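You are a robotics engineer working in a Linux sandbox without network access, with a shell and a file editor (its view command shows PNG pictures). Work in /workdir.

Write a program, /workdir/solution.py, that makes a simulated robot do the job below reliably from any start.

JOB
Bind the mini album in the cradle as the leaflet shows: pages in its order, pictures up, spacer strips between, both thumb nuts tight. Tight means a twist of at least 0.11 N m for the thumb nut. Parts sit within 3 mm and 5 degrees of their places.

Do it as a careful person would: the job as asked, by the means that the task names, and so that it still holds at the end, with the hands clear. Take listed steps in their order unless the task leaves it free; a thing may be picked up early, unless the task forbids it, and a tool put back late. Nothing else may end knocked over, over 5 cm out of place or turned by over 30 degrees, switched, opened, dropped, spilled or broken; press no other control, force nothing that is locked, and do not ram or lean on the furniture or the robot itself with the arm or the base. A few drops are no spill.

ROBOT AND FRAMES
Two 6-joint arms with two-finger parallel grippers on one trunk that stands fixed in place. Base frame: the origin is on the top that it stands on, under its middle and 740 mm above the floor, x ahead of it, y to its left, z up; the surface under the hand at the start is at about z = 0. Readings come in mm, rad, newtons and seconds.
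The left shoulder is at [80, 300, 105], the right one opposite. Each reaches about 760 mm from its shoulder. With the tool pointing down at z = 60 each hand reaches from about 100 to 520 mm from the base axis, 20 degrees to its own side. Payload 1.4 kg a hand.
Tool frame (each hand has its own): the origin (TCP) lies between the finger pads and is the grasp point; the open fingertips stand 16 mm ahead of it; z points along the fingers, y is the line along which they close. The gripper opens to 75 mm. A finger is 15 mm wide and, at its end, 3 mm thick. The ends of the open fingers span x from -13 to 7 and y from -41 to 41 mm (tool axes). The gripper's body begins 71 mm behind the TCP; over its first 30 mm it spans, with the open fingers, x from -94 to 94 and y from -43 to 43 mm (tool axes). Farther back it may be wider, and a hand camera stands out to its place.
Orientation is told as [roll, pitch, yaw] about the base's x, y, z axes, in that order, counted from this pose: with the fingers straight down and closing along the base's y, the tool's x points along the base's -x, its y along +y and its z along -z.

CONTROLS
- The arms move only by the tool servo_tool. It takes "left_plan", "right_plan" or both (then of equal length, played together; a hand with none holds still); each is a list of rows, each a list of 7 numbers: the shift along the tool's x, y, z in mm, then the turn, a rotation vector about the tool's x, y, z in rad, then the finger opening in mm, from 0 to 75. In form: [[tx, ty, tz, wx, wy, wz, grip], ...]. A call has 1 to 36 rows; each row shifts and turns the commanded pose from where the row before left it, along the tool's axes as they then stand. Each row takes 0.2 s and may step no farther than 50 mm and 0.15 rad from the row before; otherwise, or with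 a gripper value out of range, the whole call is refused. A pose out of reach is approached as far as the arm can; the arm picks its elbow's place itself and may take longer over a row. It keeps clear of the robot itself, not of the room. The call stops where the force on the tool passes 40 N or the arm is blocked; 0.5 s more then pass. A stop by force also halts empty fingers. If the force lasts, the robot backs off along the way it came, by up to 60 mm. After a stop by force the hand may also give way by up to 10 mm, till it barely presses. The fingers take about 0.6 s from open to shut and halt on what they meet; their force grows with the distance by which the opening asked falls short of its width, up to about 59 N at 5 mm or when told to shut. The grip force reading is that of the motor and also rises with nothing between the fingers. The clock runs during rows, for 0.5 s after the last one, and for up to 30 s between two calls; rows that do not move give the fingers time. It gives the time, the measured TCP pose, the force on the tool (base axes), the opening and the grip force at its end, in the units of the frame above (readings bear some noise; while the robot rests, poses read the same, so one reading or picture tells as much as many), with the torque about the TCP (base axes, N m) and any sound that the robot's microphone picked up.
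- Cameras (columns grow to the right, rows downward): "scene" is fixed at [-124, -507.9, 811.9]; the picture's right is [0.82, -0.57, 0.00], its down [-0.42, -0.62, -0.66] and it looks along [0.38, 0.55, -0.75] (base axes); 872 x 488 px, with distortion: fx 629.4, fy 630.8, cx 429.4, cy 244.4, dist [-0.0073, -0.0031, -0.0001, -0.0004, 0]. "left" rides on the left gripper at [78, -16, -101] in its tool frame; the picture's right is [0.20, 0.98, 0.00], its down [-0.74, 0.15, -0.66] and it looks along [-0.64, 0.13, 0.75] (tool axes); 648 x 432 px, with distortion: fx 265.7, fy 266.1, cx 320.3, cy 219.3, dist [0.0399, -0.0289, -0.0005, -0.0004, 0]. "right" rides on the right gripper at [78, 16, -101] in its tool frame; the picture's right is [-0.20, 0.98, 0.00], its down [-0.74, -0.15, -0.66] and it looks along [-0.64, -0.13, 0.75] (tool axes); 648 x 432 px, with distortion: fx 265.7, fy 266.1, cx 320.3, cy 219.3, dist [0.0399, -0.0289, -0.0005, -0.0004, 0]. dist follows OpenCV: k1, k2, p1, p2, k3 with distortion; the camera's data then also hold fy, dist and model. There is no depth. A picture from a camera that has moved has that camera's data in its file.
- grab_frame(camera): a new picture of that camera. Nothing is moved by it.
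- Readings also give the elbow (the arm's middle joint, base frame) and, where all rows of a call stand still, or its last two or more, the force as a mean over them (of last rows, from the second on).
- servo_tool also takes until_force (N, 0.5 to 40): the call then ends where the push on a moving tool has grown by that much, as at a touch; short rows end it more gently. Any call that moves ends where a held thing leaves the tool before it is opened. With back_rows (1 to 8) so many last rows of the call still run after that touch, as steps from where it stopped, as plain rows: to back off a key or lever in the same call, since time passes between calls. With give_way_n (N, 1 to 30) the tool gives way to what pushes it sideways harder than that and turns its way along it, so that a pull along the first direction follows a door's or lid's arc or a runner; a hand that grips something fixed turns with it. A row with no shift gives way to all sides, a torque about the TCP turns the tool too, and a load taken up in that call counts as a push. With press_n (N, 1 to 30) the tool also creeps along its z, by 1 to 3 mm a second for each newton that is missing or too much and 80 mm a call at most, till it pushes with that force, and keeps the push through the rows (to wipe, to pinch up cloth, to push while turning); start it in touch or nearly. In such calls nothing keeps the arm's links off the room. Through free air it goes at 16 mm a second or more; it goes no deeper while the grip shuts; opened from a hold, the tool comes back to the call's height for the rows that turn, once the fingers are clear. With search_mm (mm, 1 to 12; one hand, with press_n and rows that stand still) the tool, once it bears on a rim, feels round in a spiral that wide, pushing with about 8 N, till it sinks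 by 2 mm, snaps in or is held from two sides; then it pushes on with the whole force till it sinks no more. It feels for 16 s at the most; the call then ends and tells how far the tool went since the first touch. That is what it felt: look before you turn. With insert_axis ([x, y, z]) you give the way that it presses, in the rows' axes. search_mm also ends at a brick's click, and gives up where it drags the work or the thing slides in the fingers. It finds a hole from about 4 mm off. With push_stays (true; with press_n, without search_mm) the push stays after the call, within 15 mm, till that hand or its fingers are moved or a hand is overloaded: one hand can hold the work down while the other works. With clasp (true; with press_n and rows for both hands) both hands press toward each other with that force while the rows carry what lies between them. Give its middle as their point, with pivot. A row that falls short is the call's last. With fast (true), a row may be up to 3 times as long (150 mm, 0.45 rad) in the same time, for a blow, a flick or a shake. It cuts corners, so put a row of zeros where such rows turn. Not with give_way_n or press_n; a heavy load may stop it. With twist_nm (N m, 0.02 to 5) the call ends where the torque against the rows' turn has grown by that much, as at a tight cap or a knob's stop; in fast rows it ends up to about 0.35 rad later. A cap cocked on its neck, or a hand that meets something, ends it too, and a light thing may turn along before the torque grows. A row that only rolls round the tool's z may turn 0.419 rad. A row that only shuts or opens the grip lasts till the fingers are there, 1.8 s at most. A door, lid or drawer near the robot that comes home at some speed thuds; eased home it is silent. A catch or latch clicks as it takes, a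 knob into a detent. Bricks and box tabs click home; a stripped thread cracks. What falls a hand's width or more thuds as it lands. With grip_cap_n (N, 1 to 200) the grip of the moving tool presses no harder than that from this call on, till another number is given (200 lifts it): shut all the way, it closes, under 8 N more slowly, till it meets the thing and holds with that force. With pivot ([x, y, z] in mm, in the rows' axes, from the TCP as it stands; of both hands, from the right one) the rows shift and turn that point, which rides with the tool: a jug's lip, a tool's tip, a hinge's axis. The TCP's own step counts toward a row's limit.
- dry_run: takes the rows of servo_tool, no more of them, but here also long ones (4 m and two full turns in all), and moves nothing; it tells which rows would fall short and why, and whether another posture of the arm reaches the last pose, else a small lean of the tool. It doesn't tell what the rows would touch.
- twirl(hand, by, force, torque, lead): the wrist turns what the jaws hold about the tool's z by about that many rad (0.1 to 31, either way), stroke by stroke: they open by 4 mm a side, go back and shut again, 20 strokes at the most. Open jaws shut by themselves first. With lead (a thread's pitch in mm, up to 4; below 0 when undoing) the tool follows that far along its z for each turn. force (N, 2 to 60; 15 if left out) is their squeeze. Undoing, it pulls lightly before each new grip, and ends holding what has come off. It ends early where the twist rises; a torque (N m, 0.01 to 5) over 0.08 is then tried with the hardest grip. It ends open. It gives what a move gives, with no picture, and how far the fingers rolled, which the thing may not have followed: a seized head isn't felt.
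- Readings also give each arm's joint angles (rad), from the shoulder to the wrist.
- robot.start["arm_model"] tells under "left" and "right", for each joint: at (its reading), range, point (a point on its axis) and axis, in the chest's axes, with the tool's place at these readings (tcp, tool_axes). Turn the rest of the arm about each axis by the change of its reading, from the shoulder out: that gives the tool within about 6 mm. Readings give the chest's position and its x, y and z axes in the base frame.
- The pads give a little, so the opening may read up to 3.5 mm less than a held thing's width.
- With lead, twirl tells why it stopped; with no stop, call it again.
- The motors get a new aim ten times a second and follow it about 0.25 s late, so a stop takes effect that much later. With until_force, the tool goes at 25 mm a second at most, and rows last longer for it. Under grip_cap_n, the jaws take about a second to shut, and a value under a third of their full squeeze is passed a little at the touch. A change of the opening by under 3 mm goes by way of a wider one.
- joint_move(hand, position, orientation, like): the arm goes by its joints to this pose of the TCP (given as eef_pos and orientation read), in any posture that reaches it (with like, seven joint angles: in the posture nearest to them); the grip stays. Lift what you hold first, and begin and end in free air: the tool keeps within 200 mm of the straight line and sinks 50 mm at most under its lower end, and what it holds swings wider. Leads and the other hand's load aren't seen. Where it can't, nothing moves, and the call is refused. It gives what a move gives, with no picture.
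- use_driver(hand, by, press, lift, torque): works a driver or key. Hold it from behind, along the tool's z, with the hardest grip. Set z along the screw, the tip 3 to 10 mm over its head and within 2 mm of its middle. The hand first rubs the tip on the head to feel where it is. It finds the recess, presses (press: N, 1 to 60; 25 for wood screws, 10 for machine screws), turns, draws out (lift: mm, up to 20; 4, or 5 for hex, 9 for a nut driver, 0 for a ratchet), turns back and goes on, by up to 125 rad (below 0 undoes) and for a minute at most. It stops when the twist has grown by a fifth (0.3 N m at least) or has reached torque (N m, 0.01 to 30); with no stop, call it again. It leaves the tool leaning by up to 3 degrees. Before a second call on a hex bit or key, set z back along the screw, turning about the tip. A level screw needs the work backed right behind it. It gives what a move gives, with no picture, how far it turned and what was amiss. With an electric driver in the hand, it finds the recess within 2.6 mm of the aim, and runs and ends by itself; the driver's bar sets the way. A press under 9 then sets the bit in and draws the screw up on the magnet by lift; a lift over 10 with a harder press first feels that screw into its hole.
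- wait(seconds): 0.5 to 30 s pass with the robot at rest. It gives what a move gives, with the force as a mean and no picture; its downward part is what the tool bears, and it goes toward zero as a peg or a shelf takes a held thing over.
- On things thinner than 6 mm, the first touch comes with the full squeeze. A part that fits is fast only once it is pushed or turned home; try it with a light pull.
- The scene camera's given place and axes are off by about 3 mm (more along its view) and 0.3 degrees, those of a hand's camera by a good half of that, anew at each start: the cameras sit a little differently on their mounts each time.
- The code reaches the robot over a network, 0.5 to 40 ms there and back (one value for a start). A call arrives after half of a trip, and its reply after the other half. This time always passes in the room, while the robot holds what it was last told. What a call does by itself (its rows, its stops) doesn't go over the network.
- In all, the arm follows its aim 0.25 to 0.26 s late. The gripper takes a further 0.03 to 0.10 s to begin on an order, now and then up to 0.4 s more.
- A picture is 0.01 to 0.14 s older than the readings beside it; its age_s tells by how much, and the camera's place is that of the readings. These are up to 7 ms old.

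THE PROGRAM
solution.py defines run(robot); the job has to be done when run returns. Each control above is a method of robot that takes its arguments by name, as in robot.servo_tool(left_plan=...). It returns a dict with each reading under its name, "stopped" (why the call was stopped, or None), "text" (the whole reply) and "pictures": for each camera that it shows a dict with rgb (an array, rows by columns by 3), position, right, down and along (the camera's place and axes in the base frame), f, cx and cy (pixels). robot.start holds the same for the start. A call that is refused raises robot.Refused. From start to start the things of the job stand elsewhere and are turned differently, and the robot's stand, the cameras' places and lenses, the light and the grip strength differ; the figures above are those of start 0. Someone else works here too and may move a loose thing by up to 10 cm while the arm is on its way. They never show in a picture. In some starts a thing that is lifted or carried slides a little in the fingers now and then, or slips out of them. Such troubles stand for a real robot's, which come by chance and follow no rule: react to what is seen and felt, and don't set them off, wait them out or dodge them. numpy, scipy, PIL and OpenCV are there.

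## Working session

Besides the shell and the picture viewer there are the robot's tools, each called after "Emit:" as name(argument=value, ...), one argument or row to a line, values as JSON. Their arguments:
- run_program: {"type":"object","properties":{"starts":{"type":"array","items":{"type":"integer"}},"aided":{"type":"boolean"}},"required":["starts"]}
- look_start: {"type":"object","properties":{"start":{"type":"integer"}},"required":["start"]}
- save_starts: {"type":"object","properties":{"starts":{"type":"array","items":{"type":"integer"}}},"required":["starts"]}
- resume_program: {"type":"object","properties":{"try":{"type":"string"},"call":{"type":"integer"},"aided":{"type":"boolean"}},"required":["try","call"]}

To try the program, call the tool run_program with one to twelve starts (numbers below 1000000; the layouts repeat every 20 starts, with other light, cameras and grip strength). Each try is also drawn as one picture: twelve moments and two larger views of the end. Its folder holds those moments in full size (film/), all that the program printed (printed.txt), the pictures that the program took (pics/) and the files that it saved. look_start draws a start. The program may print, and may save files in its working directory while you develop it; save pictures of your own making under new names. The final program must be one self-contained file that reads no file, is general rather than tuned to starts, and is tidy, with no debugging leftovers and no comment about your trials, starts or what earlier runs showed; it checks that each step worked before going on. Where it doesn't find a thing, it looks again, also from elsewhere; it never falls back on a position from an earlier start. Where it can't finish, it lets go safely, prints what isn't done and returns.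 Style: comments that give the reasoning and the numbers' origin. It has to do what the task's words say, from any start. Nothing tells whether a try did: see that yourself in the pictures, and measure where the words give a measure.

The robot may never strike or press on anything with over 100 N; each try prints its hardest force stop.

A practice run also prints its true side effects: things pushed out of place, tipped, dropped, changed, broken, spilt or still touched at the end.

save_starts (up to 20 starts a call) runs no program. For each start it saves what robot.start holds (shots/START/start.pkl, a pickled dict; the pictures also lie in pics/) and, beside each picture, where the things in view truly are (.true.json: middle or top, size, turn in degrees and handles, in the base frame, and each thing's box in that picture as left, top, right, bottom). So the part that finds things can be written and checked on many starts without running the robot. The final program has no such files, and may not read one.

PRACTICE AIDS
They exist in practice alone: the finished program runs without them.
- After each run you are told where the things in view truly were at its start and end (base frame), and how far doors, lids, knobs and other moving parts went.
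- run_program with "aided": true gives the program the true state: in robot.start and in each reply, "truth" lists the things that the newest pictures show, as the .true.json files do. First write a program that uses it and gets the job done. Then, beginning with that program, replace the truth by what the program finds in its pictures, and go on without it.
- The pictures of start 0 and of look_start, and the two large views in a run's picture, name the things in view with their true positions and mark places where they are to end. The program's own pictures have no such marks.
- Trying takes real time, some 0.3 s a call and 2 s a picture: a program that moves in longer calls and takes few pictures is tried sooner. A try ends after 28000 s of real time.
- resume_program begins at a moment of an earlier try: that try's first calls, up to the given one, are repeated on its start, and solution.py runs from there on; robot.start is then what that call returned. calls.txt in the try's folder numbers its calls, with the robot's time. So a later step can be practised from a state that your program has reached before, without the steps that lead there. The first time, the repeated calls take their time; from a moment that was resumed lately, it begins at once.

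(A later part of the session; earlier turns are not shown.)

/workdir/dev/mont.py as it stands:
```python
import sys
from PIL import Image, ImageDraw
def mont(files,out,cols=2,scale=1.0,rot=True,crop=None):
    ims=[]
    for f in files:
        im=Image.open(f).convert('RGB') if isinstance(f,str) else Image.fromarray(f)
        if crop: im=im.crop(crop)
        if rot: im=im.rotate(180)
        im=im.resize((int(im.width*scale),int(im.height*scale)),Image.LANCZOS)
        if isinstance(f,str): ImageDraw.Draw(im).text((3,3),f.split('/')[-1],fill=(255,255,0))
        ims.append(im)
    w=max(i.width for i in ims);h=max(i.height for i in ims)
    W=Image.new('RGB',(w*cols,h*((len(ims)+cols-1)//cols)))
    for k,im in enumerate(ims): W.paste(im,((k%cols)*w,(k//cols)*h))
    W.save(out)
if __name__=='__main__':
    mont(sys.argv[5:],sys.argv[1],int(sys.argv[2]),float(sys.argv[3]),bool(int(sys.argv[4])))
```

```bash
cd /workdir; cp dev/keep/final_061.py solution.py; R=$(ls runs | tail -1 | cut -d_ -f1); for f in runs/${R}_start*/notes.txt; do echo $f; grep -E "TROUBLE|PLAN thumb|STAG" $f | cut -c1-150; done
```

```text
runs/065_start180/notes.txt
#143 c340 356s PLAN thumb nut right 0.01 [-1. 0. 0.] [351.38 -29.66 7.86] 42.84 12.00
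#149 c357 377s STAGED [412.21 -36.82] 12
#149 c358 377s PLAN thumb nut right 0.01 [-1. 0. 0.] [351.38 -29.66 7.86] 42.84 12.00
#150 c360 380s TROUBLE the thumb nut is no longer where it was
#156 c377 400s PLAN thumb nut left 0.01 [-1. 0. 0.] [360.37 55.57 7.83] -39.15 12.00
#202 c500 575s PLAN thumb nut right 0.02 [-1. 0. 0.] [411.29 -35.78 8. ] 99.96 12.00
#204 c504 582s STAGING FAILED the thumb nut is no longer where it was
#204 c508 586s PLAN thumb nut right 0.02 [-1. 0. 0.] [411.62 -33.7 7.99] 100.15 12.00
#205 c510 587s TROUBLE the thumb nut is no longer where it was
#211 c527 606s PLAN thumb nut left 0.02 [-1. 0. 0.] [410.92 36.66 8.01] -99.92 12.00
runs/065_start181/notes.txt
#142 c340 383s PLAN thumb nut left 0.01 [-1. 0. 0.] [359.73 36.04 7.85] -41.33 12.00
#148 c357 403s STAGED [415.68 137.44] 12
#148 c358 403s PLAN thumb nut left 0.01 [-1. 0. 0.] [359.73 36.04 7.85] -41.33 12.00
#149 c360 406s TROUBLE the thumb nut is no longer where it was
#155 c378 430s PLAN thumb nut left 0.01 [-1. 0. 0.] [359.76 106.23 7.83] -32.83 12.00
#199 c496 601s PLAN thumb nut left 0.01 [-1. 0. 0.] [415.7 138.07 8. ] -87.46 12.00
#206 c515 625s STAGED [291.19 -4.27] 12
#206 c516 625s PLAN thumb nut left 0.01 [-1. 0. 0.] [415.7 138.07 8. ] -87.46 12.00
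#208 c520 630s TROUBLE the thumb nut is no longer where it was
#214 c538 655s PLAN thumb nut left 0.01 [-1. 0. 0.] [291.63 -4.58 8.01] -115.73 12.00
runs/065_start182/notes.txt
#138 c327 345s PLAN thumb nut right 0.01 [-1. 0. 0.] [ 366.26 -129.07 7.86] 29.15 12.00
#144 c344 366s STAGED [ 413.12 -140.01] 12
#144 c345 366s PLAN thumb nut right 0.01 [-1. 0. 0.] [ 366.26 -129.07 7.86] 29.15 12.00
#146 c349 372s TROUBLE the thumb nut is no longer where it was
#152 c367 397s PLAN thumb nut right 0.01 [-1. 0. 0.] [350.31 -26.96 7.83] 43.23 12.00
#193 c479 562s PLAN thumb nut right 0.01 [-1. 0. 0.] [ 411.99 -139.86 8.01] 87.48 12.00
#199 c496 584s STAGED [298.8 -43.08] 12
#199 c497 584s PLAN thumb nut right 0.01 [-1. 0. 0.] [ 411.99 -139.86 8.01] 87.48 12.00
#201 c501 590s TROUBLE the thumb nut is no longer where it was
#219 c545 647s PLAN thumb nut right 0.01 [-1. 0. 0.] [299.06 -43.18 7.96] -15.99 12.00
runs/065_start188/notes.txt
#146 c345 363s PLAN thumb nut left 0.03 [-1. 0. 0.] [408.71 34.69 7.87] -37.25 12.00
#153 c364 385s STAGED [485.3 32.07] 12
#153 c365 385s PLAN thumb nut left 0.03 [-1. 0. 0.] [408.71 34.69 7.87] -37.25 12.00
#155 c369 391s TROUBLE the thumb nut is no longer where it was
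#161 c387 416s PLAN thumb nut left 0.01 [-1. 0. 0.] [408.99 104.85 7.83] -29.20 12.00
#200 c495 580s PLAN thumb nut left 0.10 [-0.97 0. -0.25] [484.57 30.12 8.01] -95.46 12.00
#206 c512 605s STAGED [350.79 60.97] 12
#206 c513 605s PLAN thumb nut left 0.10 [-0.97 0. -0.25] [484.57 30.12 8.01] -95.46 12.00
#209 c519 614s TROUBLE the thumb nut is no longer where it was
#215 c537 638s PLAN thumb nut left 0.01 [-1. 0. 0.] [349.75 61.51 7.88] 23.58 12.00
runs/065_start192/notes.txt
#149 c354 394s PLAN thumb nut left 0.01 [-1. 0. 0.] [360.56 -15.21 7.83] -46.34 12.00
#155 c371 415s STAGED [414.67 -27.78] 12
#155 c372 415s PLAN thumb nut left 0.01 [-1. 0. 0.] [360.56 -15.21 7.83] -46.34 12.00
#157 c376 421s TROUBLE the thumb nut is no longer where it was
#163 c394 445s PLAN thumb nut left 0.01 [-1. 0. 0.] [360.46 54.93 7.82] -39.17 12.00
#210 c519 624s PLAN thumb nut right 0.02 [-1. 0. 0.] [418.98 -35.02 8.01] 99.45 12.00
#217 c538 647s STAGED [335.85 58.68] 12
#217 c539 647s PLAN thumb nut right 0.02 [-1. 0. 0.] [418.98 -35.02 8.01] 99.45 12.00
#218 c543 651s TROUBLE the thumb nut is no longer where it was
#224 c560 670s PLAN thumb nut left 0.01 [-1. 0. 0.] [335.44 58.19 7.84] 21.78 12.00
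runs/065_start193/notes.txt
#148 c349 376s PLAN thumb nut left 0.01 [-1. 0. 0.] [411.17 105.18 7.88] -29.02 12.00
#156 c370 399s STAGED [469.9 71.25] 12
#156 c371 399s PLAN thumb nut left 0.01 [-1. 0. 0.] [411.17 105.18 7.88] -29.02 12.00
#157 c373 402s TROUBLE the thumb nut is no longer where it was
#163 c391 426s PLAN thumb nut left 0.02 [-1. 0. 0.] [467.4 70.17 7.94] -92.45 12.00
#216 c527 609s PLAN thumb nut left 0.02 [-1. 0. 0.] [422.27 45.02 7.85] -35.14 12.00
#222 c544 630s STAGED [349.95 39.04] 12
#222 c545 630s PLAN thumb nut left 0.02 [-1. 0. 0.] [422.27 45.02 7.85] -35.14 12.00
#223 c547 634s TROUBLE the thumb nut is no longer where it was
#229 c565 658s PLAN thumb nut left 0.01 [-1. 0. 0.] [349.36 38.07 7.86] 20.88 12.00
runs/065_start195/notes.txt
#144 c343 371s PLAN thumb nut left 0.01 [-1. 0. 0.] [360.53 34.49 7.84] -41.43 12.00
#150 c360 392s STAGED [432.96 134.48] 12
#150 c361 392s PLAN thumb nut left 0.01 [-1. 0. 0.] [360.53 34.49 7.84] -41.43 12.00
#153 c367 399s TROUBLE the thumb nut is no longer where it was
#159 c385 423s PLAN thumb nut left 0.01 [-1. 0. 0.] [360.13 104.55 7.83] -33.04 12.00
#208 c516 607s PLAN thumb nut left 0.01 [-1. 0. 0.] [433.02 134.8 8. ] -86.88 12.00
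#214 c533 631s STAGED [325.61 72.4 ] 12
#214 c534 631s PLAN thumb nut left 0.01 [-1. 0. 0.] [433.02 134.8 8. ] -86.88 12.00
#216 c538 638s TROUBLE the thumb nut is no longer where it was
#222 c556 662s PLAN thumb nut left 0.01 [-1. 0. 0.] [325.66 72.43 7.91] 22.48 12.00
#227 c567 674s TROUBLE the thumb nut is no longer where it was
#233 c588 703s PLAN thumb nut left 0.01 [-1. 0. 0.] [324.26 71.38 7.86] -9.32 12.00
#236 c594 711s TROUBLE the thumb nut is no longer where it was
#242 c612 735s PLAN thumb nut left 0.02 [-1. 0. 0.] [381.29 -5.23 7.91] -106.53 12.00
runs/065_start199/notes.txt
#131 c317 359s PLAN thumb nut left 0.01 [-1. 0. 0.] [360.13 -15.18 7.81] -46.42 12.00
#137 c334 379s STAGED [423.81 103.89] 12
#137 c335 379s PLAN thumb nut left 0.01 [-1. 0. 0.] [360.13 -15.18 7.81] -46.42 12.00
#139 c339 384s TROUBLE the thumb nut is no longer where it was
#145 c357 408s PLAN thumb nut left 0.01 [-1. 0. 0.] [345.12 70.86 7.84] -38.81 12.00
#183 c465 578s PLAN thumb nut left 0.01 [-1. 0. 0.] [423.69 104.43 8.01] -91.32 12.00
#189 c482 602s STAGED [318.62 2.44] 12
#189 c483 602s PLAN thumb nut left 0.01 [-1. 0. 0.] [423.69 104.43 8.01] -91.32 12.00
#191 c487 608s TROUBLE the thumb nut is no longer where it was
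#197 c505 633s PLAN thumb nut left 0.01 [-1. 0. 0.] [320.1 2.7 7.8] -48.84 12.00
```

```bash
cd /workdir; ls; ls dev dev/keep src; md5sum solution.py dev/keep/*.py; diff -r src dev/keep/src_061
```

```text
build.py
dev
pics
runs
shots
solution.py
src
start0
dev:
base.py
cr.py
cr2.py
cr3.py
cr4.py
cradle_data.py
data0.py
drop0.py
drop1.py
early.py
fing.py
friction0.py
friction1.py
friction2.py
geo.py
grid.py
grip1.py
hooks.py
id1.py
id2.py
id3.py
id4.py
id5.py
ident0.py
ident1.py
keep
kin0.py
layers.py
lib.py
loc0.pkl
loc18.pkl
margins.py
mont.py
moved.py
nut0.py
nutdim.py
plan_eval.py
plot.py
resume0.py
resume1.py
run0.py
slides.py
stage0.py
stats.py
survey0.py
t1.py
t10.py
t11.py
t12.py
t13.py
t14.py
t15.py
t16.py
t17.py
t18.py
t19.py
t2.py
t20.py
t21.py
t22.py
t23.py
t23v.py
t24.py
t25.py
t26.py
t27.py
t3.py
t30.py
t31.py
t32.py
t33.py
t4.py
t40.py
t41.py
t42.py
t43.py
t44.py
t45.py
t46.py
t5.py
t6.py
t7.py
t8.py
t9.py
twist0.py
twist1.py
v.py
vis0.py

dev/keep:
final_053.py
final_061.py
src_048
src_049
src_052
src_053
src_055
src_061
src_ctx8_start
src_ctx9_start

src:
00_head.py
10_geometry.py
20_view.py
30_mat.py
40_edges.py
50_arm.py
60_things.py
65_leaflet.py
70_job.py
80_run.py
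adb501cccf8f9a14b307fa1c104b8cb4  solution.py
1e059b9bc4e827d0e5ad24d7a73d5d02  dev/keep/final_053.py
adb501cccf8f9a14b307fa1c104b8cb4  dev/keep/final_061.py
diff -r src/65_leaflet.py dev/keep/src_061/65_leaflet.py
6,7d5
< # In the mat's frame: the sheet stands some 25 mm behind it and leans back by 25 degrees; x runs up it, y to the left.
< SHEET = frame(turn((0, np.radians(-65), 0)), (MAT_HALF[0] + 25, 0, -MAT_TOP))
17a16,17
>     # The sheet stands some 25 mm behind the mat and leans back by 25 degrees; x runs up it, y to the left.
>     sheet = mat @ frame(turn((0, np.radians(-65), 0)), (MAT_HALF[0] + 25, 0, -MAT_TOP)) @ shift(170)
22c22
<         colours, seen, _ = view.plan(mat @ SHEET @ shift(170), 150, 300, 1.0)
---
>         colours, seen, _ = view.plan(sheet, 150, 300, 1.0)
diff -r src/70_job.py dev/keep/src_061/70_job.py
230,238d229
<     def room_at(self, pose):
<         """By how many mm, up to 12, the gripper keeps off the leaflet and the album when it takes a nut there."""
<         tool = pose @ upright(0, 0, FINGERTIP, 0)
<         body = rectangle(-94, 94, -43, 43, -71, corner=0)[:, :3]
<         fingers = rectangle(-70, 8, -41, 41, -55, corner=0)[:, :3]  # their outline as high up as the album reaches
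<         before_leaflet = carry(inverse(self.mat @ SHEET) @ tool, body)[:, 2]
<         beside_album = (np.abs(carry(inverse(self.album.pose) @ tool, fingers)[:, :2]) - PostCover.half).max(1)
<         return min(12, before_leaflet.min(), beside_album.min())
< 
245,248c236,237
<         poses = [level(*part.pose[:3, 3], arm.bearing(part.pose) + aside) for aside in (0, 1.1, -1.1, 0.55, -0.55)]
<         poses.sort(key=self.room_at, reverse=True)
<         # One miss may only mean that it was moved; after more, something else may be in a finger's way.
<         pose = poses[max(part.misses - 1, 0) % len(poses)]
---
>         aside = (0, 1.1, -1.1)[part.misses % 3]  # something beside the nut may have been in a finger's way
>         pose = level(*part.pose[:3, 3], arm.bearing(part.pose) + aside)
368c357
<                 note('PLAN', part.name, plan.arm.name, plan.cost, plan.grasp[:3, 0], plan.pose[:3, 3], np.degrees(yaw_of(plan.pose)), float(self.room_at(plan.pose)))
---
>                 note('PLAN', part.name, plan.arm.name, plan.cost, plan.grasp[:3, 0])
```

```bash
cd /workdir; cat src/70_job.py
```

```text
# ---------------------------------------------------------------------------
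# The job
# ---------------------------------------------------------------------------

CLEAR = 95.0    # fingertips travel this high: the posts reach up to z = 76, a nut on a post's tip to 86
SQUEEZE = 30.0  # N, for carrying
DEPTH = 9.5     # the fingertips reach this far below a part on a rest, so that it may slide some way
SEATED = 3.5    # mm: a picture gives a part's height to 2 mm, and one that has caught is 5 mm high or more
STROKE = 1.8    # rad that the hand turns to either side of straight ahead; the last joint ends at 2.06
TWIST = 0.29    # N m as read: twice the 0.11 asked for, plus the wrist's friction; the thread bears over 0.6
ATTEMPTS = 5


class Trouble(Exception):
    """A step did not work."""


def note(*a):
    pass


Plan = namedtuple("Plan", "cost arm grasp pose seat")


class Job:
    def __init__(self, robot):
        self.robot = robot
        self.left, self.right = self.arms = [Arm(robot, name) for name in ("left", "right")]
        self.working = None  # the arm that is out of its parking place
        self.mat = None
        self.cradle, self.post_cover, self.top_cover = Cradle(), PostCover(), PatternedCover()
        self.pages = {colour: Page(colour) for colour in PAGE_COLOURS}
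        self.strips, self.nuts = [Strip() for _ in range(5)], [Nut() for _ in range(2)]
        self.parts = [self.post_cover, self.top_cover, *self.pages.values(), *self.strips, *self.nuts]
        self.album = Album()

    @property
    def missing(self):
        """The parts that are not yet in their places."""
        return [part for part in self.parts if part not in self.album.parts + self.album.nuts]

    # -- getting about --

    def rise(self, arm):
        arm.go(raised(arm.pose, max(CLEAR + FINGERTIP - arm.pose[2, 3], 3)), pace=15)

    def park(self):
        """The arms refuse to bring their tools closer together than some 200 mm."""
        if self.working:
            self.travel(self.working, upright(230, self.working.side * 370, 190, 0))
            self.working = None

    def engage(self, arm):
        """Have the other arm make way."""
        if self.working is not arm:
            self.park()
        self.working = arm

    def way_to(self, arm, goal):
        """Up, across and down."""
        here, height = arm.pose, CLEAR + FINGERTIP
        if np.linalg.norm((goal - here)[:2, 3]) < 12 and np.linalg.norm(difference(here, goal)[3:]) < 0.3:
            return [goal]
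        return [raised(pose, height - pose[2, 3]) for pose in (here, goal) if pose[2, 3] < height - 3] + [goal]

    def travel(self, arm, goal):
        self.engage(arm)
        for _ in range(4):  # a row at the edge of the reach may fall short, which ends the call
            if arm.go(*self.way_to(arm, goal), pace=25 if arm.load else 35):
                return
            if arm.reading["stopped"]:
                break
        raise Trouble(f"the {arm.name} arm did not get through")

    # -- finding things --

    def see_mat(self, pictures):
        scene, hands = View(pictures["scene"]), [View(pictures[arm.name]) for arm in self.arms]
        for arm, view in zip(self.arms, hands):
            arm.mask_in(scene)
            view.free = arm.free_pixels(view)
        return find_mat(scene, hands)

    def find_mat(self):
        mat = self.see_mat(self.robot.start["pictures"])
        if mat is None:
            for arm in self.arms:  # from higher up and farther out they see more of it, and hide less
                arm.go(upright(330, arm.side * 420, 230, 0))
            mat = self.see_mat({name: self.robot.grab_frame(camera=name)["pictures"][name]
                                for name in ("scene", "left", "right")})
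        if mat is None:
            raise Trouble("the mat is not to be seen")
        # A slanting look from afar may misplace the mat by 30 mm; a hand's own place is known to about 3 mm.
        for arm in self.arms:
            arm.mat = mat
            view = arm.look()
            if view.sure:
                mat = shift(*(arm.read_pose() - arm.pose)[:2, 3]) @ settle_mat(mat, view)
                break
        self.mat = mat
        for arm in self.arms:
            arm.mat, arm.sightings = mat, []
            arm.look()

    def survey(self, lanes):
        """Pictures from lines along the mat, so many mm beyond its middle, each camera looking inward."""
        views = []
        for arm in (self.right, self.left):
            for lane, distance in product(lanes, (325, 195, 80)):
                self.travel(arm, self.mat @ upright(lane, arm.side * distance, 125, -arm.side * np.pi / 2))
                views.append(arm.look())
        return [view for view in views if view.sure]

    def find_cradle(self, views):
        """Someone may have moved it. Once parts lie in it, the uppermost tells where it may be."""
        cradle, album = self.cradle, self.album
        if cradle.pose is None:
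            cradle.pose = next(iter(search(cradle, views, self.mat, MAT_TOP)), None)
            return cradle.pose is not None

        def cradle_share(change):
            pose = change @ cradle.pose
            return fit(cradle.edges, nearest_views(views, pose), pose, LYING).share

        top = album.parts[-1] if album.parts else cradle
        was = album.place_of(top, album.thick - top.thick) if album.parts else cradle.pose
        result = fit_around(top, nearest_views(views, was), was, LYING, enough=top.least_share)
        note('cradle', result.share, result.count, difference(was, result.pose))
        # It may also be where it was, hidden by something that has fallen onto it.
        poses = [result.pose] if top.is_shown_by(result) else [was, *search(top, views, self.mat, was[2, 3])]
        change = max((level(*pose[:2, 3], 0, wrap(yaw_of(pose) - yaw_of(was), top.period)) @ shift(*-was[:2, 3])
                      for pose in poses), key=cradle_share)
        for thing in [cradle, album, *self.parts]:  # the loose parts among them are sought anew
            if thing.pose is not None:
                thing.pose = change @ thing.pose
        return True

    def left_on_album(self, part, views):
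        """The pose of a part that was last seen over the cradle, if it is still there."""
        if part.pose is None or not self.cradle.covers(part.pose):
            return None
        result = fit_around(part, nearest_views(views, part.pose), part.pose, ON_POSTS)
        note('left on album', part.name, result.share, result.count, difference(part.pose, result.pose))
        # Lower than its seat, the edges are those of a part that is stacked already.
        on_top = result.pose[2, 3] > MAT_TOP + Cradle.ledge + self.album.thick - 2
        return result.pose if part.is_found_by(result) and on_top else None

    def find_parts(self, parts, views):
        """Give each of these parts, in their order, the best pose that nothing else has taken."""
        for part in parts:
            part.pose = self.left_on_album(part, views)
        for part in parts:
            for support in part.supports:
                if part.pose is None:
                    alike = [other for other in parts if other.name == part.name and other.pose is None]
                    for other, pose in zip(alike, search(part, views, self.mat, support, [self.cradle, *parts], 0.1)):
                        other.pose = pose

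    def look_round(self, wanted):
        """Find the cradle and the loose parts anew; look from elsewhere too while a wanted one is not found.

        Of like parts, the wanted one is found last. So one that has fallen is cleared away first.
        """
        loose = [part for part in self.missing if all(part is not arm.load for arm in self.arms)]
        loose.sort(key=lambda part: part in wanted)
        views, lost = [], [self.cradle]
        for lanes in ((0,), (-95, 85)):
            views += self.survey(lanes)
            if views and self.find_cradle(views):
                self.find_parts(loose, views)
                lost = [part for part in wanted if part.pose is None]
                note('found', [(part.name, None if part.pose is None else part.pose[:3, 3].round().tolist()) for part in loose])
                if not lost:
                    return
        for part in lost:
            if part is not self.cradle:
                alike = [other for other in self.parts if other.name == part.name and other not in self.album.parts]
                part.pose = search_fallen(part, views, self.mat, alike)
            if part.pose is None:
                raise Trouble(f"the {part.name} is not to be found")
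            note('fallen', part.name, part.pose[:3, 3], np.degrees(tilt_of(part.pose)))

    def read_leaflet(self):
        arm, views = self.left, []
        for places in (((100, -40, 220), (100, 130, 220)), ((70, 45, 260), (110, -110, 200), (110, 220, 200))):
            arm.grip = 0.0  # shut fingers hide less of it
            for place in places:
                self.travel(arm, self.mat @ frame(turn((0, -0.7, 0)), place) @ FINGERS_DOWN)
                views.append(arm.look())
            arm.grip = WIDE_OPEN
            order = page_order(views, self.mat)
            if order:
                return [self.pages[colour] for colour in order]
        raise Trouble("the leaflet cannot be read")

    # -- planning --

    def grasp_of(self, part, pose, yaw, lean):
        """The tool's pose in a part's frame: across its width, leaning about the line along which it closes."""
        along, middle = 0.0, part.thick / 2
        if isinstance(part, Nut):
            depth = -2.0  # the fingertips stay beside its collar, just off what it stands on
        elif abs(pose[2, 3] - RAIL_TOP) < 1 and tilt_of(pose) < 0.02:
            depth = min(DEPTH, POST_TOP - 4.5 - self.album.thick)  # off the stack until it is 4 mm down the posts
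        else:
            depth = 2.0   # they bear lightly on whatever it lies on
            if isinstance(part, Strip) and part.misses > 1:  # it fits into gaps beside the cradle where no finger does
                along = -35 * np.sign((inverse(pose) @ self.cradle.pose)[0, 3])
        return upright(along, 0, middle, yaw) @ frame(turn((0, lean, 0))) @ shift(z=middle + depth - FINGERTIP)

    def over_seat(self, arm, seat, in_hand, height):
        """The strain and the tool's pose that holds a part over its seat, this high above the album's underside.

        At the end of its reach the tool cannot point straight down. A board may then roll a
        little about the line of its holes, which still lets it slide down the posts.
        """
        options = []
        for roll in (0, 0.05, -0.05, 0.1, -0.1):
            rolled = frame(turn((roll, 0, 0)), (0, POST_Y, height)) @ shift(y=-POST_Y)
            goal = self.album.pose @ rolled @ seat @ inverse(in_hand)
            options.append((arm.strain(goal) + 0.4 * abs(roll), goal))
            if options[-1][0] < 0.02:
                break
        return min(options, key=lambda option: option[0])

    def holding(self, arm, height):
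        """The tool's pose that holds its load over the load's seat."""
        return self.over_seat(arm, arm.load.seat, arm.in_hand, height)[1]

    def room_at(self, pose):
        """By how many mm, up to 12, the gripper keeps off the leaflet and the album when it takes a nut there."""
        tool = pose @ upright(0, 0, FINGERTIP, 0)
        body = rectangle(-94, 94, -43, 43, -71, corner=0)[:, :3]
        fingers = rectangle(-70, 8, -41, 41, -55, corner=0)[:, :3]  # their outline as high up as the album reaches
        before_leaflet = carry(inverse(self.mat @ SHEET) @ tool, body)[:, 2]
        beside_album = (np.abs(carry(inverse(self.album.pose) @ tool, fingers)[:, :2]) - PostCover.half).max(1)
        return min(12, before_leaflet.min(), beside_album.min())

    def choices(self, arm, part):
        """The ways to handle a part: the tool's yaw on it, which of its like poses counts, and its seat."""
        if not isinstance(part, Nut):
            return [(yaw, part.pose @ level(0, 0, 0, half), part.seat)
                    for yaw in (0, np.pi) for half in np.arange(0, 6, part.period)]
        ahead = arm.bearing(self.album.pose) - yaw_of(self.album.pose)
        poses = [level(*part.pose[:3, 3], arm.bearing(part.pose) + aside) for aside in (0, 1.1, -1.1, 0.55, -0.55)]
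        poses.sort(key=self.room_at, reverse=True)
        # One miss may only mean that it was moved; after more, something else may be in a finger's way.
        pose = poses[max(part.misses - 1, 0) % len(poses)]
        return [(0, pose, level(x, POST_Y, 0, ahead + 0.5 * STROKE)) for x in self.album.free_posts]

    def plans(self, part):
        """The arms and grasps that suit both taking and placing, the easiest first."""
        options = []
        for lean in (0, 0.12, -0.12, 0.25, -0.25):
            for arm in self.arms:
                for yaw, pose, seat in self.choices(arm, part):
                    grasp = self.grasp_of(part, pose, yaw, lean)
                    taking = arm.strain(pose @ grasp)
                    if taking < AT_LIMIT + 0.3:
                        placing = self.over_seat(arm, seat, inverse(grasp), part.rim + 3)[0]
                        far = sum(arm.distance(place) for place in (pose, self.album.pose @ seat))
                        cost = taking + 3 * placing + 0.15 * abs(lean) + 2e-5 * far
                        options.append(Plan(cost, arm, grasp, pose, seat))
            options.sort(key=lambda option: -option.cost)
            while options and options[-1].cost < 0.035:  # good enough to spare the reckoning of more
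                yield options.pop()
        yield from reversed(options)

    def choose_album_pose(self):
        """The cradle takes the album either way round. The leaflet has the posts on the far side."""
        options = []
        for yaw in (0, np.pi):
            self.album.pose = pose = self.cradle.pose @ level(0, 0, Cradle.ledge, yaw)
            cost = max(next((plan.cost for plan in self.plans(part)), np.inf)
                       for part in (self.post_cover, self.top_cover, *self.pages.values()))
            options.append((cost - 0.2 * (inverse(self.mat) @ pose)[0, 1], pose))
            note('album option', np.degrees(yaw_of(pose)), cost)
        self.album.pose = min(options, key=lambda option: option[0])[1]

    # -- taking and letting go --

    def see_lying(self, arm, part):
        view = arm.look()
        result = fit_around(part, [view], part.pose, LYING)
        note('lying', part.name, view.sure, result.share, result.count, difference(part.pose, result.pose))
        if not part.is_shown_by(result):
            raise Trouble(f"the {part.name} is no longer where it was")
        part.pose = result.pose

    def see_held(self, arm):
        """Measure the load, and give the picture.

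        Along the line of sight a picture tells little, so the load counts as unmoved in the
< truncated lines 294-351 >
...lies level
            start = level(*part.pose[:2, 3], carry(part.pose, part.holes)[:, 2].max(), yaw_of(part.pose))
            start = start @ inverse(arm.in_hand)
            arm.go(start, pace=3)
        arm.go(raised(start, 18), pace=6)
        self.see_held(arm)

    def fetch(self, part):
        """The arm that holds the part, after taking it if need be."""
        for arm in self.arms:
            if arm.load is part:
                return arm
        if part.pose is None:
            raise Trouble(f"the {part.name} is not in sight")
        for plan in self.plans(part):
            self.engage(plan.arm)
            if not plan.arm.meets_itself(*self.way_to(plan.arm, raised(plan.pose @ plan.grasp, -4))):
                note('PLAN', part.name, plan.arm.name, plan.cost, plan.grasp[:3, 0], plan.pose[:3, 3], np.degrees(yaw_of(plan.pose)), float(self.room_at(plan.pose)))
                part.pose, part.seat = plan.pose, plan.seat
                self.take(plan.arm, part, plan.grasp)
                return plan.arm
        raise Trouble(f"the {part.name} is out of reach")

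    def let_go(self, arm, width):
        """Open a little, for a picture stands 5 mm from a strip, and rise straight up."""
        arm.set_grip(width + 3.5)
        arm.load = None
        arm.go(raised(arm.pose, 16), pace=8)
        arm.grip = WIDE_OPEN
        self.rise(arm)

    # -- stacking --

    def see_cradle(self, view, boxes):
        result = fit_around(self.cradle, [view], self.cradle.pose, (4, 4, 0.05, 0.001, 0.001, 0.06), boxes)
        note('cradle', result.share, result.count, difference(self.cradle.pose, result.pose))
        if not self.cradle.is_shown_by(result):
            raise Trouble("the cradle is no longer where it was")
        self.album.pose = result.pose @ inverse(self.cradle.pose) @ self.album.pose
        self.cradle.pose = result.pose

    def see_album(self, view, boxes):
        """The top part shows where the posts are to within its play on them, their own outlines show the rest."""
        album, top = self.album, self.album.parts[-1]
        middle, seat = np.mean(top.holes, axis=0), album.place_of(top, album.thick - top.thick)
        result = fit_about(middle, top.edges, [view], seat, ON_SEAT, boxes)
        if not top.is_shown_by(result):
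            note('album', view.sure, result.share, result.count, difference(seat, result.pose))
            raise Trouble("the album is no longer where it was")
        rough = level(*carry(result.pose, middle)[:2], album.pose[2, 3], yaw_of(result.pose @ inverse(top.seat)))
        rough = rough @ shift(y=-POST_Y)
        marks = fit(album.marks, [view], rough, (0.5, 0.5, 0.05, 0.001, 0.001, 0.007), boxes, reaches=(3, 2, 2))
        note('album', view.sure, result.share, result.count, marks.share, marks.count, difference(album.pose, marks.pose), (marks.pose - rough)[:2, 3])
        album.pose = marks.pose

    def line_up(self, arm):
        """Bring the load to 2.5 mm above its rim; from below that, straight up first.

        A joint that reverses first stands still for some 0.01 rad, which bends the path. So the
        joints arrive on their way down, and a smaller tilt than that is left as it is.
        """
        here, rim = arm.pose, arm.load.rim
        change = difference(here, self.holding(arm, rim + 2.5))
        if np.linalg.norm(change[3:5]) < 0.012:
            change[3:5] = 0
        goal = moved(here, change)
        lift = rim + 3 - self.album.misfit(arm.load, 0)[1].min()
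        way = [raised(here, lift)] if lift > 2.4 else []
        arm.go(*way, raised(goal, 3), goal, pace=3)

    def thread(self, arm, end):
        """Get the load past its rim, but no lower than the height end() above the album's underside.

        A post's tip finds a hole from 1.4 mm off, and each move errs by about 0.5 mm.
        """
        part, rim, catches = arm.load, arm.load.rim, 0
        for step in range(25):
            self.see_held(arm)
            aside, heights = self.album.misfit(part, 0)
            note('guide', aside, heights, arm.presses)
            if arm.presses and isinstance(part, Nut) and aside < 3:  # its thread has hold: it must not be lifted
                part.pose = raised(part.pose, min(end() - heights.mean(), 0))
            if self.is_threaded(part):
                return
            catches += arm.presses or heights.min() < rim - 1
            in_line = aside < 0.55 + 0.03 * step and heights.max() < rim + 5 and np.ptp(heights) < 2
            if not arm.presses and (in_line or heights.max() < rim - 1):
                arm.go(raised(arm.pose, max(end() - 1, rim - 5) - heights.mean()), pace=3, until_force=2.5 * TOUCH)
            elif catches < 5:
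                self.line_up(arm)
            else:
                break
        raise Trouble(f"the {part.name} caught on its way down")

    def lower(self, arm, end):
        """Past its rim the load is held in line, and the posts hide its holes: now only the hand is watched."""
        part = arm.load
        for _ in range(6):
            height = self.album.misfit(part, 0)[1].mean()
            note('lower', *self.album.misfit(part, 0), arm.presses)
            if arm.presses or height < end() + 1:
                return
            arm.go(self.holding(arm, max(end() - 1, height - 12)), pace=3, until_force=2.5 * TOUCH)
            arm.look()
            part.pose = arm.pose @ arm.in_hand

    def set_on(self, arm, end):
        """Bring the load to its seat, by way of a place beside it from which the seat can be seen."""
        part = arm.load
        above = self.holding(arm, part.rim + (18 if self.album.parts else 29))
        self.travel(arm, shift(*self.album.pose[:2, 1] * -(35 + part.width / 2)) @ above)
        view = self.see_held(arm)
        (self.see_album if self.album.parts else self.see_cradle)(view, part.boxes(part.pose))
        arm.go(self.holding(arm, part.rim + 18), self.holding(arm, part.rim + 8), pace=20)
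        self.thread(arm, end)
        self.lower(arm, end)

    def is_threaded(self, part):
        """Whether the part lies over its seat, at whatever height."""
        if part.pose is None:
            return False
        aside, heights = self.album.misfit(part, 0)
        return aside < 4 and heights.max() < part.rim - 2

    def press_down(self, arm, part):
        """A board that has stuck on the posts slides on when the shut fingers push between them."""
        def over(height):
            return self.album.pose @ upright(0, POST_Y, height + FINGERTIP, yaw)

        yaw = arm.bearing(self.album.pose) - yaw_of(self.album.pose)
        arm.grip = 0.0
        self.travel(arm, over(POST_TOP + 8))
        arm.go(over(self.album.thick + part.thick), pace=4, until_force=2 * TOUCH)
        self.let_go(arm, 0)

    def see_seated(self, arm, part):
        """Measure the part that was let go over its seat. It is down unless another height fits clearly better."""
        view, height = arm.look(), self.album.thick
        seat = self.album.place_of(part, height)
        down = fit_about(np.mean(part.holes, axis=0), part.edges, [view], seat, ON_SEAT)
        caught = max((fit_around(part, [view], guess, ON_POSTS, enough=0.9) for guess in (seat, part.pose)),
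                     key=lambda result: result.share)
        result = caught if caught.share > down.share + 0.08 else down
        part.pose = result.pose
        note('seated', result.share, result.count, difference(seat, result.pose), *self.album.misfit(part, height))
        if not part.is_shown_by(result):
            raise Trouble(f"the {part.name} is not on its seat")
        return np.abs(self.album.misfit(part, height)[1]).max() < SEATED

    def stack(self, part):
        def end():
            """The fingertips come down on the stack before the part does; it slides the rest of the way."""
            reach = -carry(inverse(arm.in_hand), (0, 0, FINGERTIP))[2]
            return self.album.thick + max(0, reach + 0.5) if self.album.parts else 0

        if self.is_threaded(part):  # it has slipped out of the fingers into place
            arm = min(self.arms, key=lambda arm: arm.distance(self.album.pose))
            self.travel(arm, upright(*self.album.pose[:2, 3], CLEAR + FINGERTIP, arm.bearing(self.album.pose)))
        else:
            arm = self.fetch(part)
            self.set_on(arm, end)
            self.let_go(arm, part.width)
        down = self.see_seated(arm, part)
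        if not down and self.album.parts and self.is_threaded(part):
            self.press_down(arm, part)
            down = self.see_seated(arm, part)
        if not down:
            raise Trouble(f"the {part.name} has caught above its seat")
        self.album.parts.append(part)

    # -- the nuts --

    def at_nut(self, arm, nut, angle, height=0):
        """The tool's pose round a nut, turned by an angle from straight ahead, its tips at the head's foot."""
        return upright(*nut.pose[:2, 3], nut.pose[2, 3] + 3 + FINGERTIP + height, arm.bearing(nut.pose) + angle)

    def see_nut(self, arm, nut):
        """One picture leaves the nut's distance open; the newest one from another side settles that."""
        view = arm.look()
        nut.views = [other for other in nut.views if np.linalg.norm(other.eye - view.eye) > 80][-1:] + [view]
        leeway = (2.1, 2.1, 2.1 if len(nut.views) > 1 else 0.4, 0.002, 0.002, 0.002)
        result = fit_around(nut, nut.views, level(*nut.pose[:3, 3], 0), leeway, enough=nut.least_share + 0.1)
        note('nut', view.sure, len(nut.views), result.share, result.count, (inverse(self.album.pose) @ result.pose)[:3, 3], (inverse(self.album.pose) @ arm.pose)[:3, 3])
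        nut.pose = result.pose
        if not (nut.is_shown_by(result) and self.is_threaded(nut)):
            raise Trouble("the thumb nut is not on its post")

    def grip_nut(self, arm, nut):
        """Close round the nut at the start of a stroke."""
        for attempt in range(4):
            self.see_nut(arm, nut)
            goal = self.at_nut(arm, nut, STROKE)
            if np.linalg.norm((goal - arm.pose)[:3, 3]) < 1.0 + 0.2 * attempt:
                break
            arm.go(goal, pace=5, until_force=2.5 * TOUCH)
        arm.set_grip(0, grip_cap_n=60)  # the pads then slip on the knurl at 0.3 to 0.6 N m, which spares the thread
        if not arm.spans(nut):
            raise Trouble("the fingers did not close on the thumb nut")

    def turn_nut(self, arm, nut, angle, pace):
        """Turn the held nut clockwise. Tells whether the twist stopped that."""
        start = frame(arm.pose[:3, :3], np.r_[nut.pose[:2, 3], arm.pose[2, 3]])
        arm.swivel(start, nut.pose[:3, 3], -angle, pace, twist_nm=TWIST)
        nut.views = ()  # it has sunk, and the album may have shifted in the cradle
        note('turned', arm.read('moment'), arm.read('contact_force'), float(yaw_of(inverse(start) @ arm.pose)))
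        return "torque" in (arm.reading["stopped"] or "")

    def screw_down(self, nut):
        """With a pitch of 1 mm, the 6.4 mm from the post's tip to the cover take a dozen strokes."""
        arm = min(self.arms, key=lambda arm: 2e-5 * arm.distance(nut.pose) + max(
            arm.strain(self.at_nut(arm, nut, angle)) for angle in (-STROKE, 0, STROKE)))
        arm.grip, nut.views, stops = nut.width + 14, (), 0
        self.travel(arm, self.at_nut(arm, nut, 0, 20))
        self.see_nut(arm, nut)
        self.travel(arm, self.at_nut(arm, nut, STROKE, 20))
        for _ in range(22):
            self.grip_nut(arm, nut)
            # A stop comes 0.25 s late. So after one, a short slow stroke checks that the nut holds the twist.
            stopped = self.turn_nut(arm, nut, *((0.5, 0.03) if stops else (2 * STROKE, 0.13)))
            stops = stops + 1 if stopped else 0
            if stops == 2:
                break
            arm.set_grip(nut.width + 14)
            self.see_nut(arm, nut)
            back = wrap(arm.bearing(nut.pose) - yaw_of(arm.pose @ FINGERS_DOWN)) + STROKE
            arm.swivel(self.at_nut(arm, nut, STROKE - back), nut.pose[:3, 3], back, 0.35, fast=True)
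        self.let_go(arm, nut.width + 8)
        if stops < 2 or self.album.misfit(nut, self.album.thick)[1].max() > 2:
            raise Trouble("the thumb nut did not come down tight")
        self.see_nut(arm, nut)
        self.album.nuts.append(nut)

    def fasten(self, nut):
        if not self.is_threaded(nut):
            arm = self.fetch(nut)
            self.set_on(arm, lambda: THREAD_TOP - 4)  # it is pressed on, should it sit higher in the fingers than seen
            nut.pose = raised(nut.pose, -self.album.misfit(nut, THREAD_TOP)[1].mean())
            # Half a turn under a light push makes the thread bite before the fingers let go.
            arm.swivel(raised(arm.pose, -2), nut.pose[:3, 3], -1.5 * STROKE, 0.13, twist_nm=TWIST)
            self.let_go(arm, nut.width + 4)
        self.screw_down(nut)

    # -- the whole --

    def free_hand(self):
        """After a mishap: rise clear, and let go of whatever is not carried freely."""
        arm = self.working
        if arm and arm.load and not self.is_threaded(arm.load):
            self.rise(arm)
            if arm.spans(arm.load):
                return
        if arm:
            self.let_go(arm, arm.opening + 3 if arm.opening > 5 else 0)

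    def put_back(self):
        for arm in self.arms:
            if arm.load:
                self.travel(arm, raised(arm.taken_from, 20))
                arm.go(raised(arm.taken_from, 1), pace=4, until_force=2 * TOUCH)
                self.let_go(arm, arm.load.width + 4)

    def persist(self, step, part):
        """Whatever goes wrong, things may no longer be where they were: look round, then go on from there."""
        for attempt in range(ATTEMPTS):
            try:
                if attempt in (2, 4):  # the hold itself may be at fault
                    self.put_back()
                if attempt:
                    self.look_round([part])
                return step(part)
            except Trouble as trouble:
                print(f"Trouble: {trouble}.")
                note('TROUBLE', trouble)
                part.misses += 1
                self.free_hand()
        raise Trouble(f"{ATTEMPTS} attempts at the {part.name} have failed")

    def bind(self):
        self.find_mat()
        self.look_round(self.parts)
        pages = self.read_leaflet()
        note([page.name for page in pages])
        self.choose_album_pose()
        self.persist(self.stack, self.post_cover)
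        for strip, board in zip(self.strips, [*pages, self.top_cover]):
            self.persist(self.stack, strip)
            self.persist(self.stack, board)
        for nut in self.nuts:
            self.persist(self.fasten, nut)
        self.persist(self.fasten, self.album.nuts.pop(0))  # tightening the second may have eased the first

    def clear_hands(self):
        self.free_hand()
        self.put_back()
        self.park()
```

```bash
cd /workdir; cat dev/lib.py; ls runs | tail -20; sed -n '/#21[0-9] /,$p' runs/065_start195/printed.txt | head -60
```

```text
import glob,pickle,sys
for _f in sorted(glob.glob('/workdir/src/[0-9]*.py')): exec(compile(open(_f).read(),_f,'exec'))
from mont import mont
np.set_printoptions(precision=2,suppress=True,linewidth=200)
def calviews(s):
    am,log=pickle.load(open(f'/workdir/runs/004_start{s}/log.pkl','rb')); _,loc=pickle.load(open(f'/workdir/dev/loc{s}.pkl','rb'))
    out={}
    for k,h,tag,r,p0,R0,p,R,i in loc:
        if tag in('small','rot'): continue
        c=View(log[k][2]['pictures'][h]); c.pose=frame(R,p); c.r=r; c.h=h; c.tag=tag; out[k]=c
    return out
def overlay(view,items,sc=4,pad=12,gain=1.3,rot=True,box=None):
    """items: (rows,pose)"""
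    uvs=[view.pixels(carry(T,r[:,:3])) for r,T in items]
    a=np.vstack(uvs); a=a[np.all((a>0)&(a<view.size),1)]
    lo=np.maximum(a.min(0)-pad,0).astype(int); hi=np.minimum(a.max(0)+pad,view.size).astype(int)
    if box: lo,hi=np.array(box[:2]),np.array(box[2:])
    im=cv2.resize(np.clip(view.rgb[lo[1]:hi[1],lo[0]:hi[0]]*gain,0,255).astype(np.uint8),None,fx=sc,fy=sc,interpolation=cv2.INTER_CUBIC)
    for k,uv in enumerate(uvs):
        for p in uv[view.shows(uv)]: cv2.circle(im,tuple(np.round(((p-lo+.5)*sc-.5)*16).astype(int)),14,[(0,255,0),(255,0,255),(0,255,255)][k%3],-1,cv2.LINE_AA,4)
    return im[::-1,::-1].copy() if rot else im
def loadviews(run,only=None):
    import os
    L=sum((pickle.load(open(f,'rb')) for f in sorted(glob.glob(f'/workdir/runs/{run}/views*.pkl'))),[]); out=[]
    for k,d in enumerate(L):
        if only is not None and k not in only: out.append(None); continue
        v=View.__new__(View); v.rgb=cv2.imdecode(d['rgb'],1).astype(np.float32); v.soft=cv2.GaussianBlur(v.rgb,(0,0),.6); v.size=np.array(v.rgb.shape[1::-1])
        v.focal,v.centre,v.dist=d['lens']; v.free=np.unpackbits(d['free']).reshape(v.rgb.shape[:2]); v.index=k
        for a in d:
            if a not in('rgb','lens','free'): setattr(v,a,d[a])
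        out.append(v)
    return out
def u8(a,g=1): return (np.asarray(a)*g).clip(0,255).astype(np.uint8)
061_start220
061_start221
061_start222
061_start223
062_start212
063_start212
064_start188
064_start212
064_start214
064_start37
064_start73
064_start79
065_start180
065_start181
065_start182
065_start188
065_start192
065_start193
065_start195
065_start199
```

```bash
cd /workdir; ls runs/065_start195; grep -n "" runs/065_start195/printed.txt | sed -n '195,275p' | cut -c1-260; cat dev/stage0.py; sed -n '290,355p' src/70_job.py
```

```text
calls.txt
film
film.png
notes.txt
pics
printed.txt
solution.py
state_112.pkl
state_145.pkl
state_174.pkl
state_20.pkl
state_201.pkl
state_230.pkl
state_259.pkl
state_284.pkl
state_311.pkl
state_360.pkl
state_45.pkl
state_533.pkl
state_746.pkl
state_75.pkl
state_774.pkl
views00.pkl
views01.pkl
views02.pkl
views03.pkl
views04.pkl
_p3 = Job.persist
STAGED = []
def _staged(self, step, part):
    if isinstance(part, Nut) and len(STAGED) < 2:
        s = self.robot.start
        rng = np.random.default_rng(int(abs(s['left_eef_pos'][0] * 1000 + s['right_eef_pos'][2] * 77)) + len(STAGED))
        try:
            if not STAGED: xy = carry(self.mat, (rng.uniform(122, 147), rng.uniform(-75, 85), 0))[:2]
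            else:
                while True:
                    p = np.r_[rng.uniform(-100, 100), rng.uniform(-75, 75), 0]
                    gap = np.linalg.norm((np.abs(p[:2]) - Cradle.half).clip(0)) - 10
                    xy = carry(self.cradle.pose, p)[:2]; m = carry(inverse(self.mat), np.r_[xy, 0])
                    if 4 < gap < 14 and -90 < m[1] < 90 and m[0] > -60: break
            STAGED.append(xy); old = part.pose
            arm = self.fetch(part)
            poses = sorted([level(*xy, MAT_TOP, arm.bearing(shift(*xy)) + a) for a in np.arange(-1.8, 1.9, 0.2)], key=self.room_at, reverse=True)
            best = self.room_at(poses[0]); poses = [p for p in poses if self.room_at(p) > best - 1]
            goal = poses[len(poses) // 2] @ inverse(arm.in_hand)
            self.travel(arm, raised(goal, 20)); self.see_held(arm)
            arm.go(raised(poses[len(poses) // 2] @ inverse(arm.in_hand), -0.5), pace=4, until_force=2 * TOUCH)
            self.let_go(arm, part.width + 6)
            note('STAGED', xy, best); part.pose = old
        except Trouble as t:
            note('STAGING FAILED', t); self.free_hand()
    _p3(self, step, part)
Job.persist = _staged
    def see_held(self, arm):
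        """Measure the load, and give the picture.

        Along the line of sight a picture tells little, so the load counts as unmoved in the
        fingers unless a slide fits clearly better.
        """
        part = arm.load
        if not arm.spans(part):
            raise Trouble(f"the {part.name} has slipped out of the fingers")
        view, guess, enough = arm.look(), arm.pose @ arm.in_hand, arm.load_share - 0.04
        result = fit(part.edges, [view], guess, np.minimum(UNMOVED, part.slip), reaches=(3, 2, 2))
        for drop in (0, 7.5):  # a search reaches 6 mm down, the fingertips up to 13
            if result.share < enough:
                slid = fit_around(part, [view], raised(guess, -drop), part.slip, enough=enough)
                result = slid if slid.share > result.share + 0.08 else result
        note('held', part.name, view.sure, result.share, result.count, difference(arm.in_hand, inverse(arm.pose) @ result.pose), arm.opening, arm.read('contact_force'))
        if result.share < part.least_held_share or result.count < part.least_count:
            raise Trouble(f"the {part.name} is not in the fingers as it was")
        part.pose, arm.in_hand, arm.load_share = result.pose, inverse(arm.pose) @ result.pose, result.share
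        return view

    def reach_for(self, arm, part, grasp):
        """Bring the open fingers down round the part."""
        def goal(height):
            pose = part.pose @ raised(grasp, height)
            return frame(arm.nearest(pose)[:3, :3], pose[:3, 3])

        arm.grip = part.width + 13
        self.travel(arm, goal(part.height + 27))
        self.see_lying(arm, part)
        for attempt in range(5):
            # The rests' cross-bars, 4 mm high, lie 9 mm beside the parts: the fingers close in before they pass them.
            free = arm.go(goal(0 if attempt else 4), pace=8, until_force=2 * TOUCH)
            self.see_lying(arm, part)
            error = (goal(0) - arm.pose)[:3, 3]
            note('grasp error', error, arm.read('contact_force'))
            if arm.presses or not free:
                if carry(inverse(part.pose) @ arm.pose, (0, 0, FINGERTIP))[2] > part.thick / 2 + 2:
                    raise Trouble(f"the fingers met something beside the {part.name}")
                return
            if attempt and abs(error[2]) < 0.9 + 0.2 * attempt and np.linalg.norm(error[:2]) < 1.2 + 0.3 * attempt:
                return
            arm.grip = part.width + 8

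    def take(self, arm, part, grasp):
        self.reach_for(arm, part, grasp)
        arm.set_grip(0, grip_cap_n=SQUEEZE)
        note('shut', arm.opening, arm.read('finger_force'))
        if not arm.spans(part):
            raise Trouble(f"the fingers did not close on the {part.name}")
        # Shutting centres and squares the part between the fingers.
        x, _, z = (inverse(arm.pose) @ part.pose)[:3, 3]
        arm.load, arm.in_hand, arm.load_share = part, frame(inverse(grasp)[:3, :3], (x, 0, z)), 1.0
        arm.taken_from = start = arm.pose
        if isinstance(part, Nut):
            # Shutting may jolt it up by 4 mm. Pressed back onto the ground it has a known height,
            # so that a picture shows where it sits along the pads.
            part.pose = start @ arm.in_hand
            arm.go(raised(start, -6), pace=3)
            self.see_lying(arm, part)
            arm.in_hand = inverse(arm.pose) @ part.pose
        elif self.album.spears(part):  # hanging aslant on a post, it is wedged till it lies level
            start = level(*part.pose[:2, 3], carry(part.pose, part.holes)[:, 2].max(), yaw_of(part.pose))
            start = start @ inverse(arm.in_hand)
            arm.go(start, pace=3)
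        arm.go(raised(start, 18), pace=6)
```

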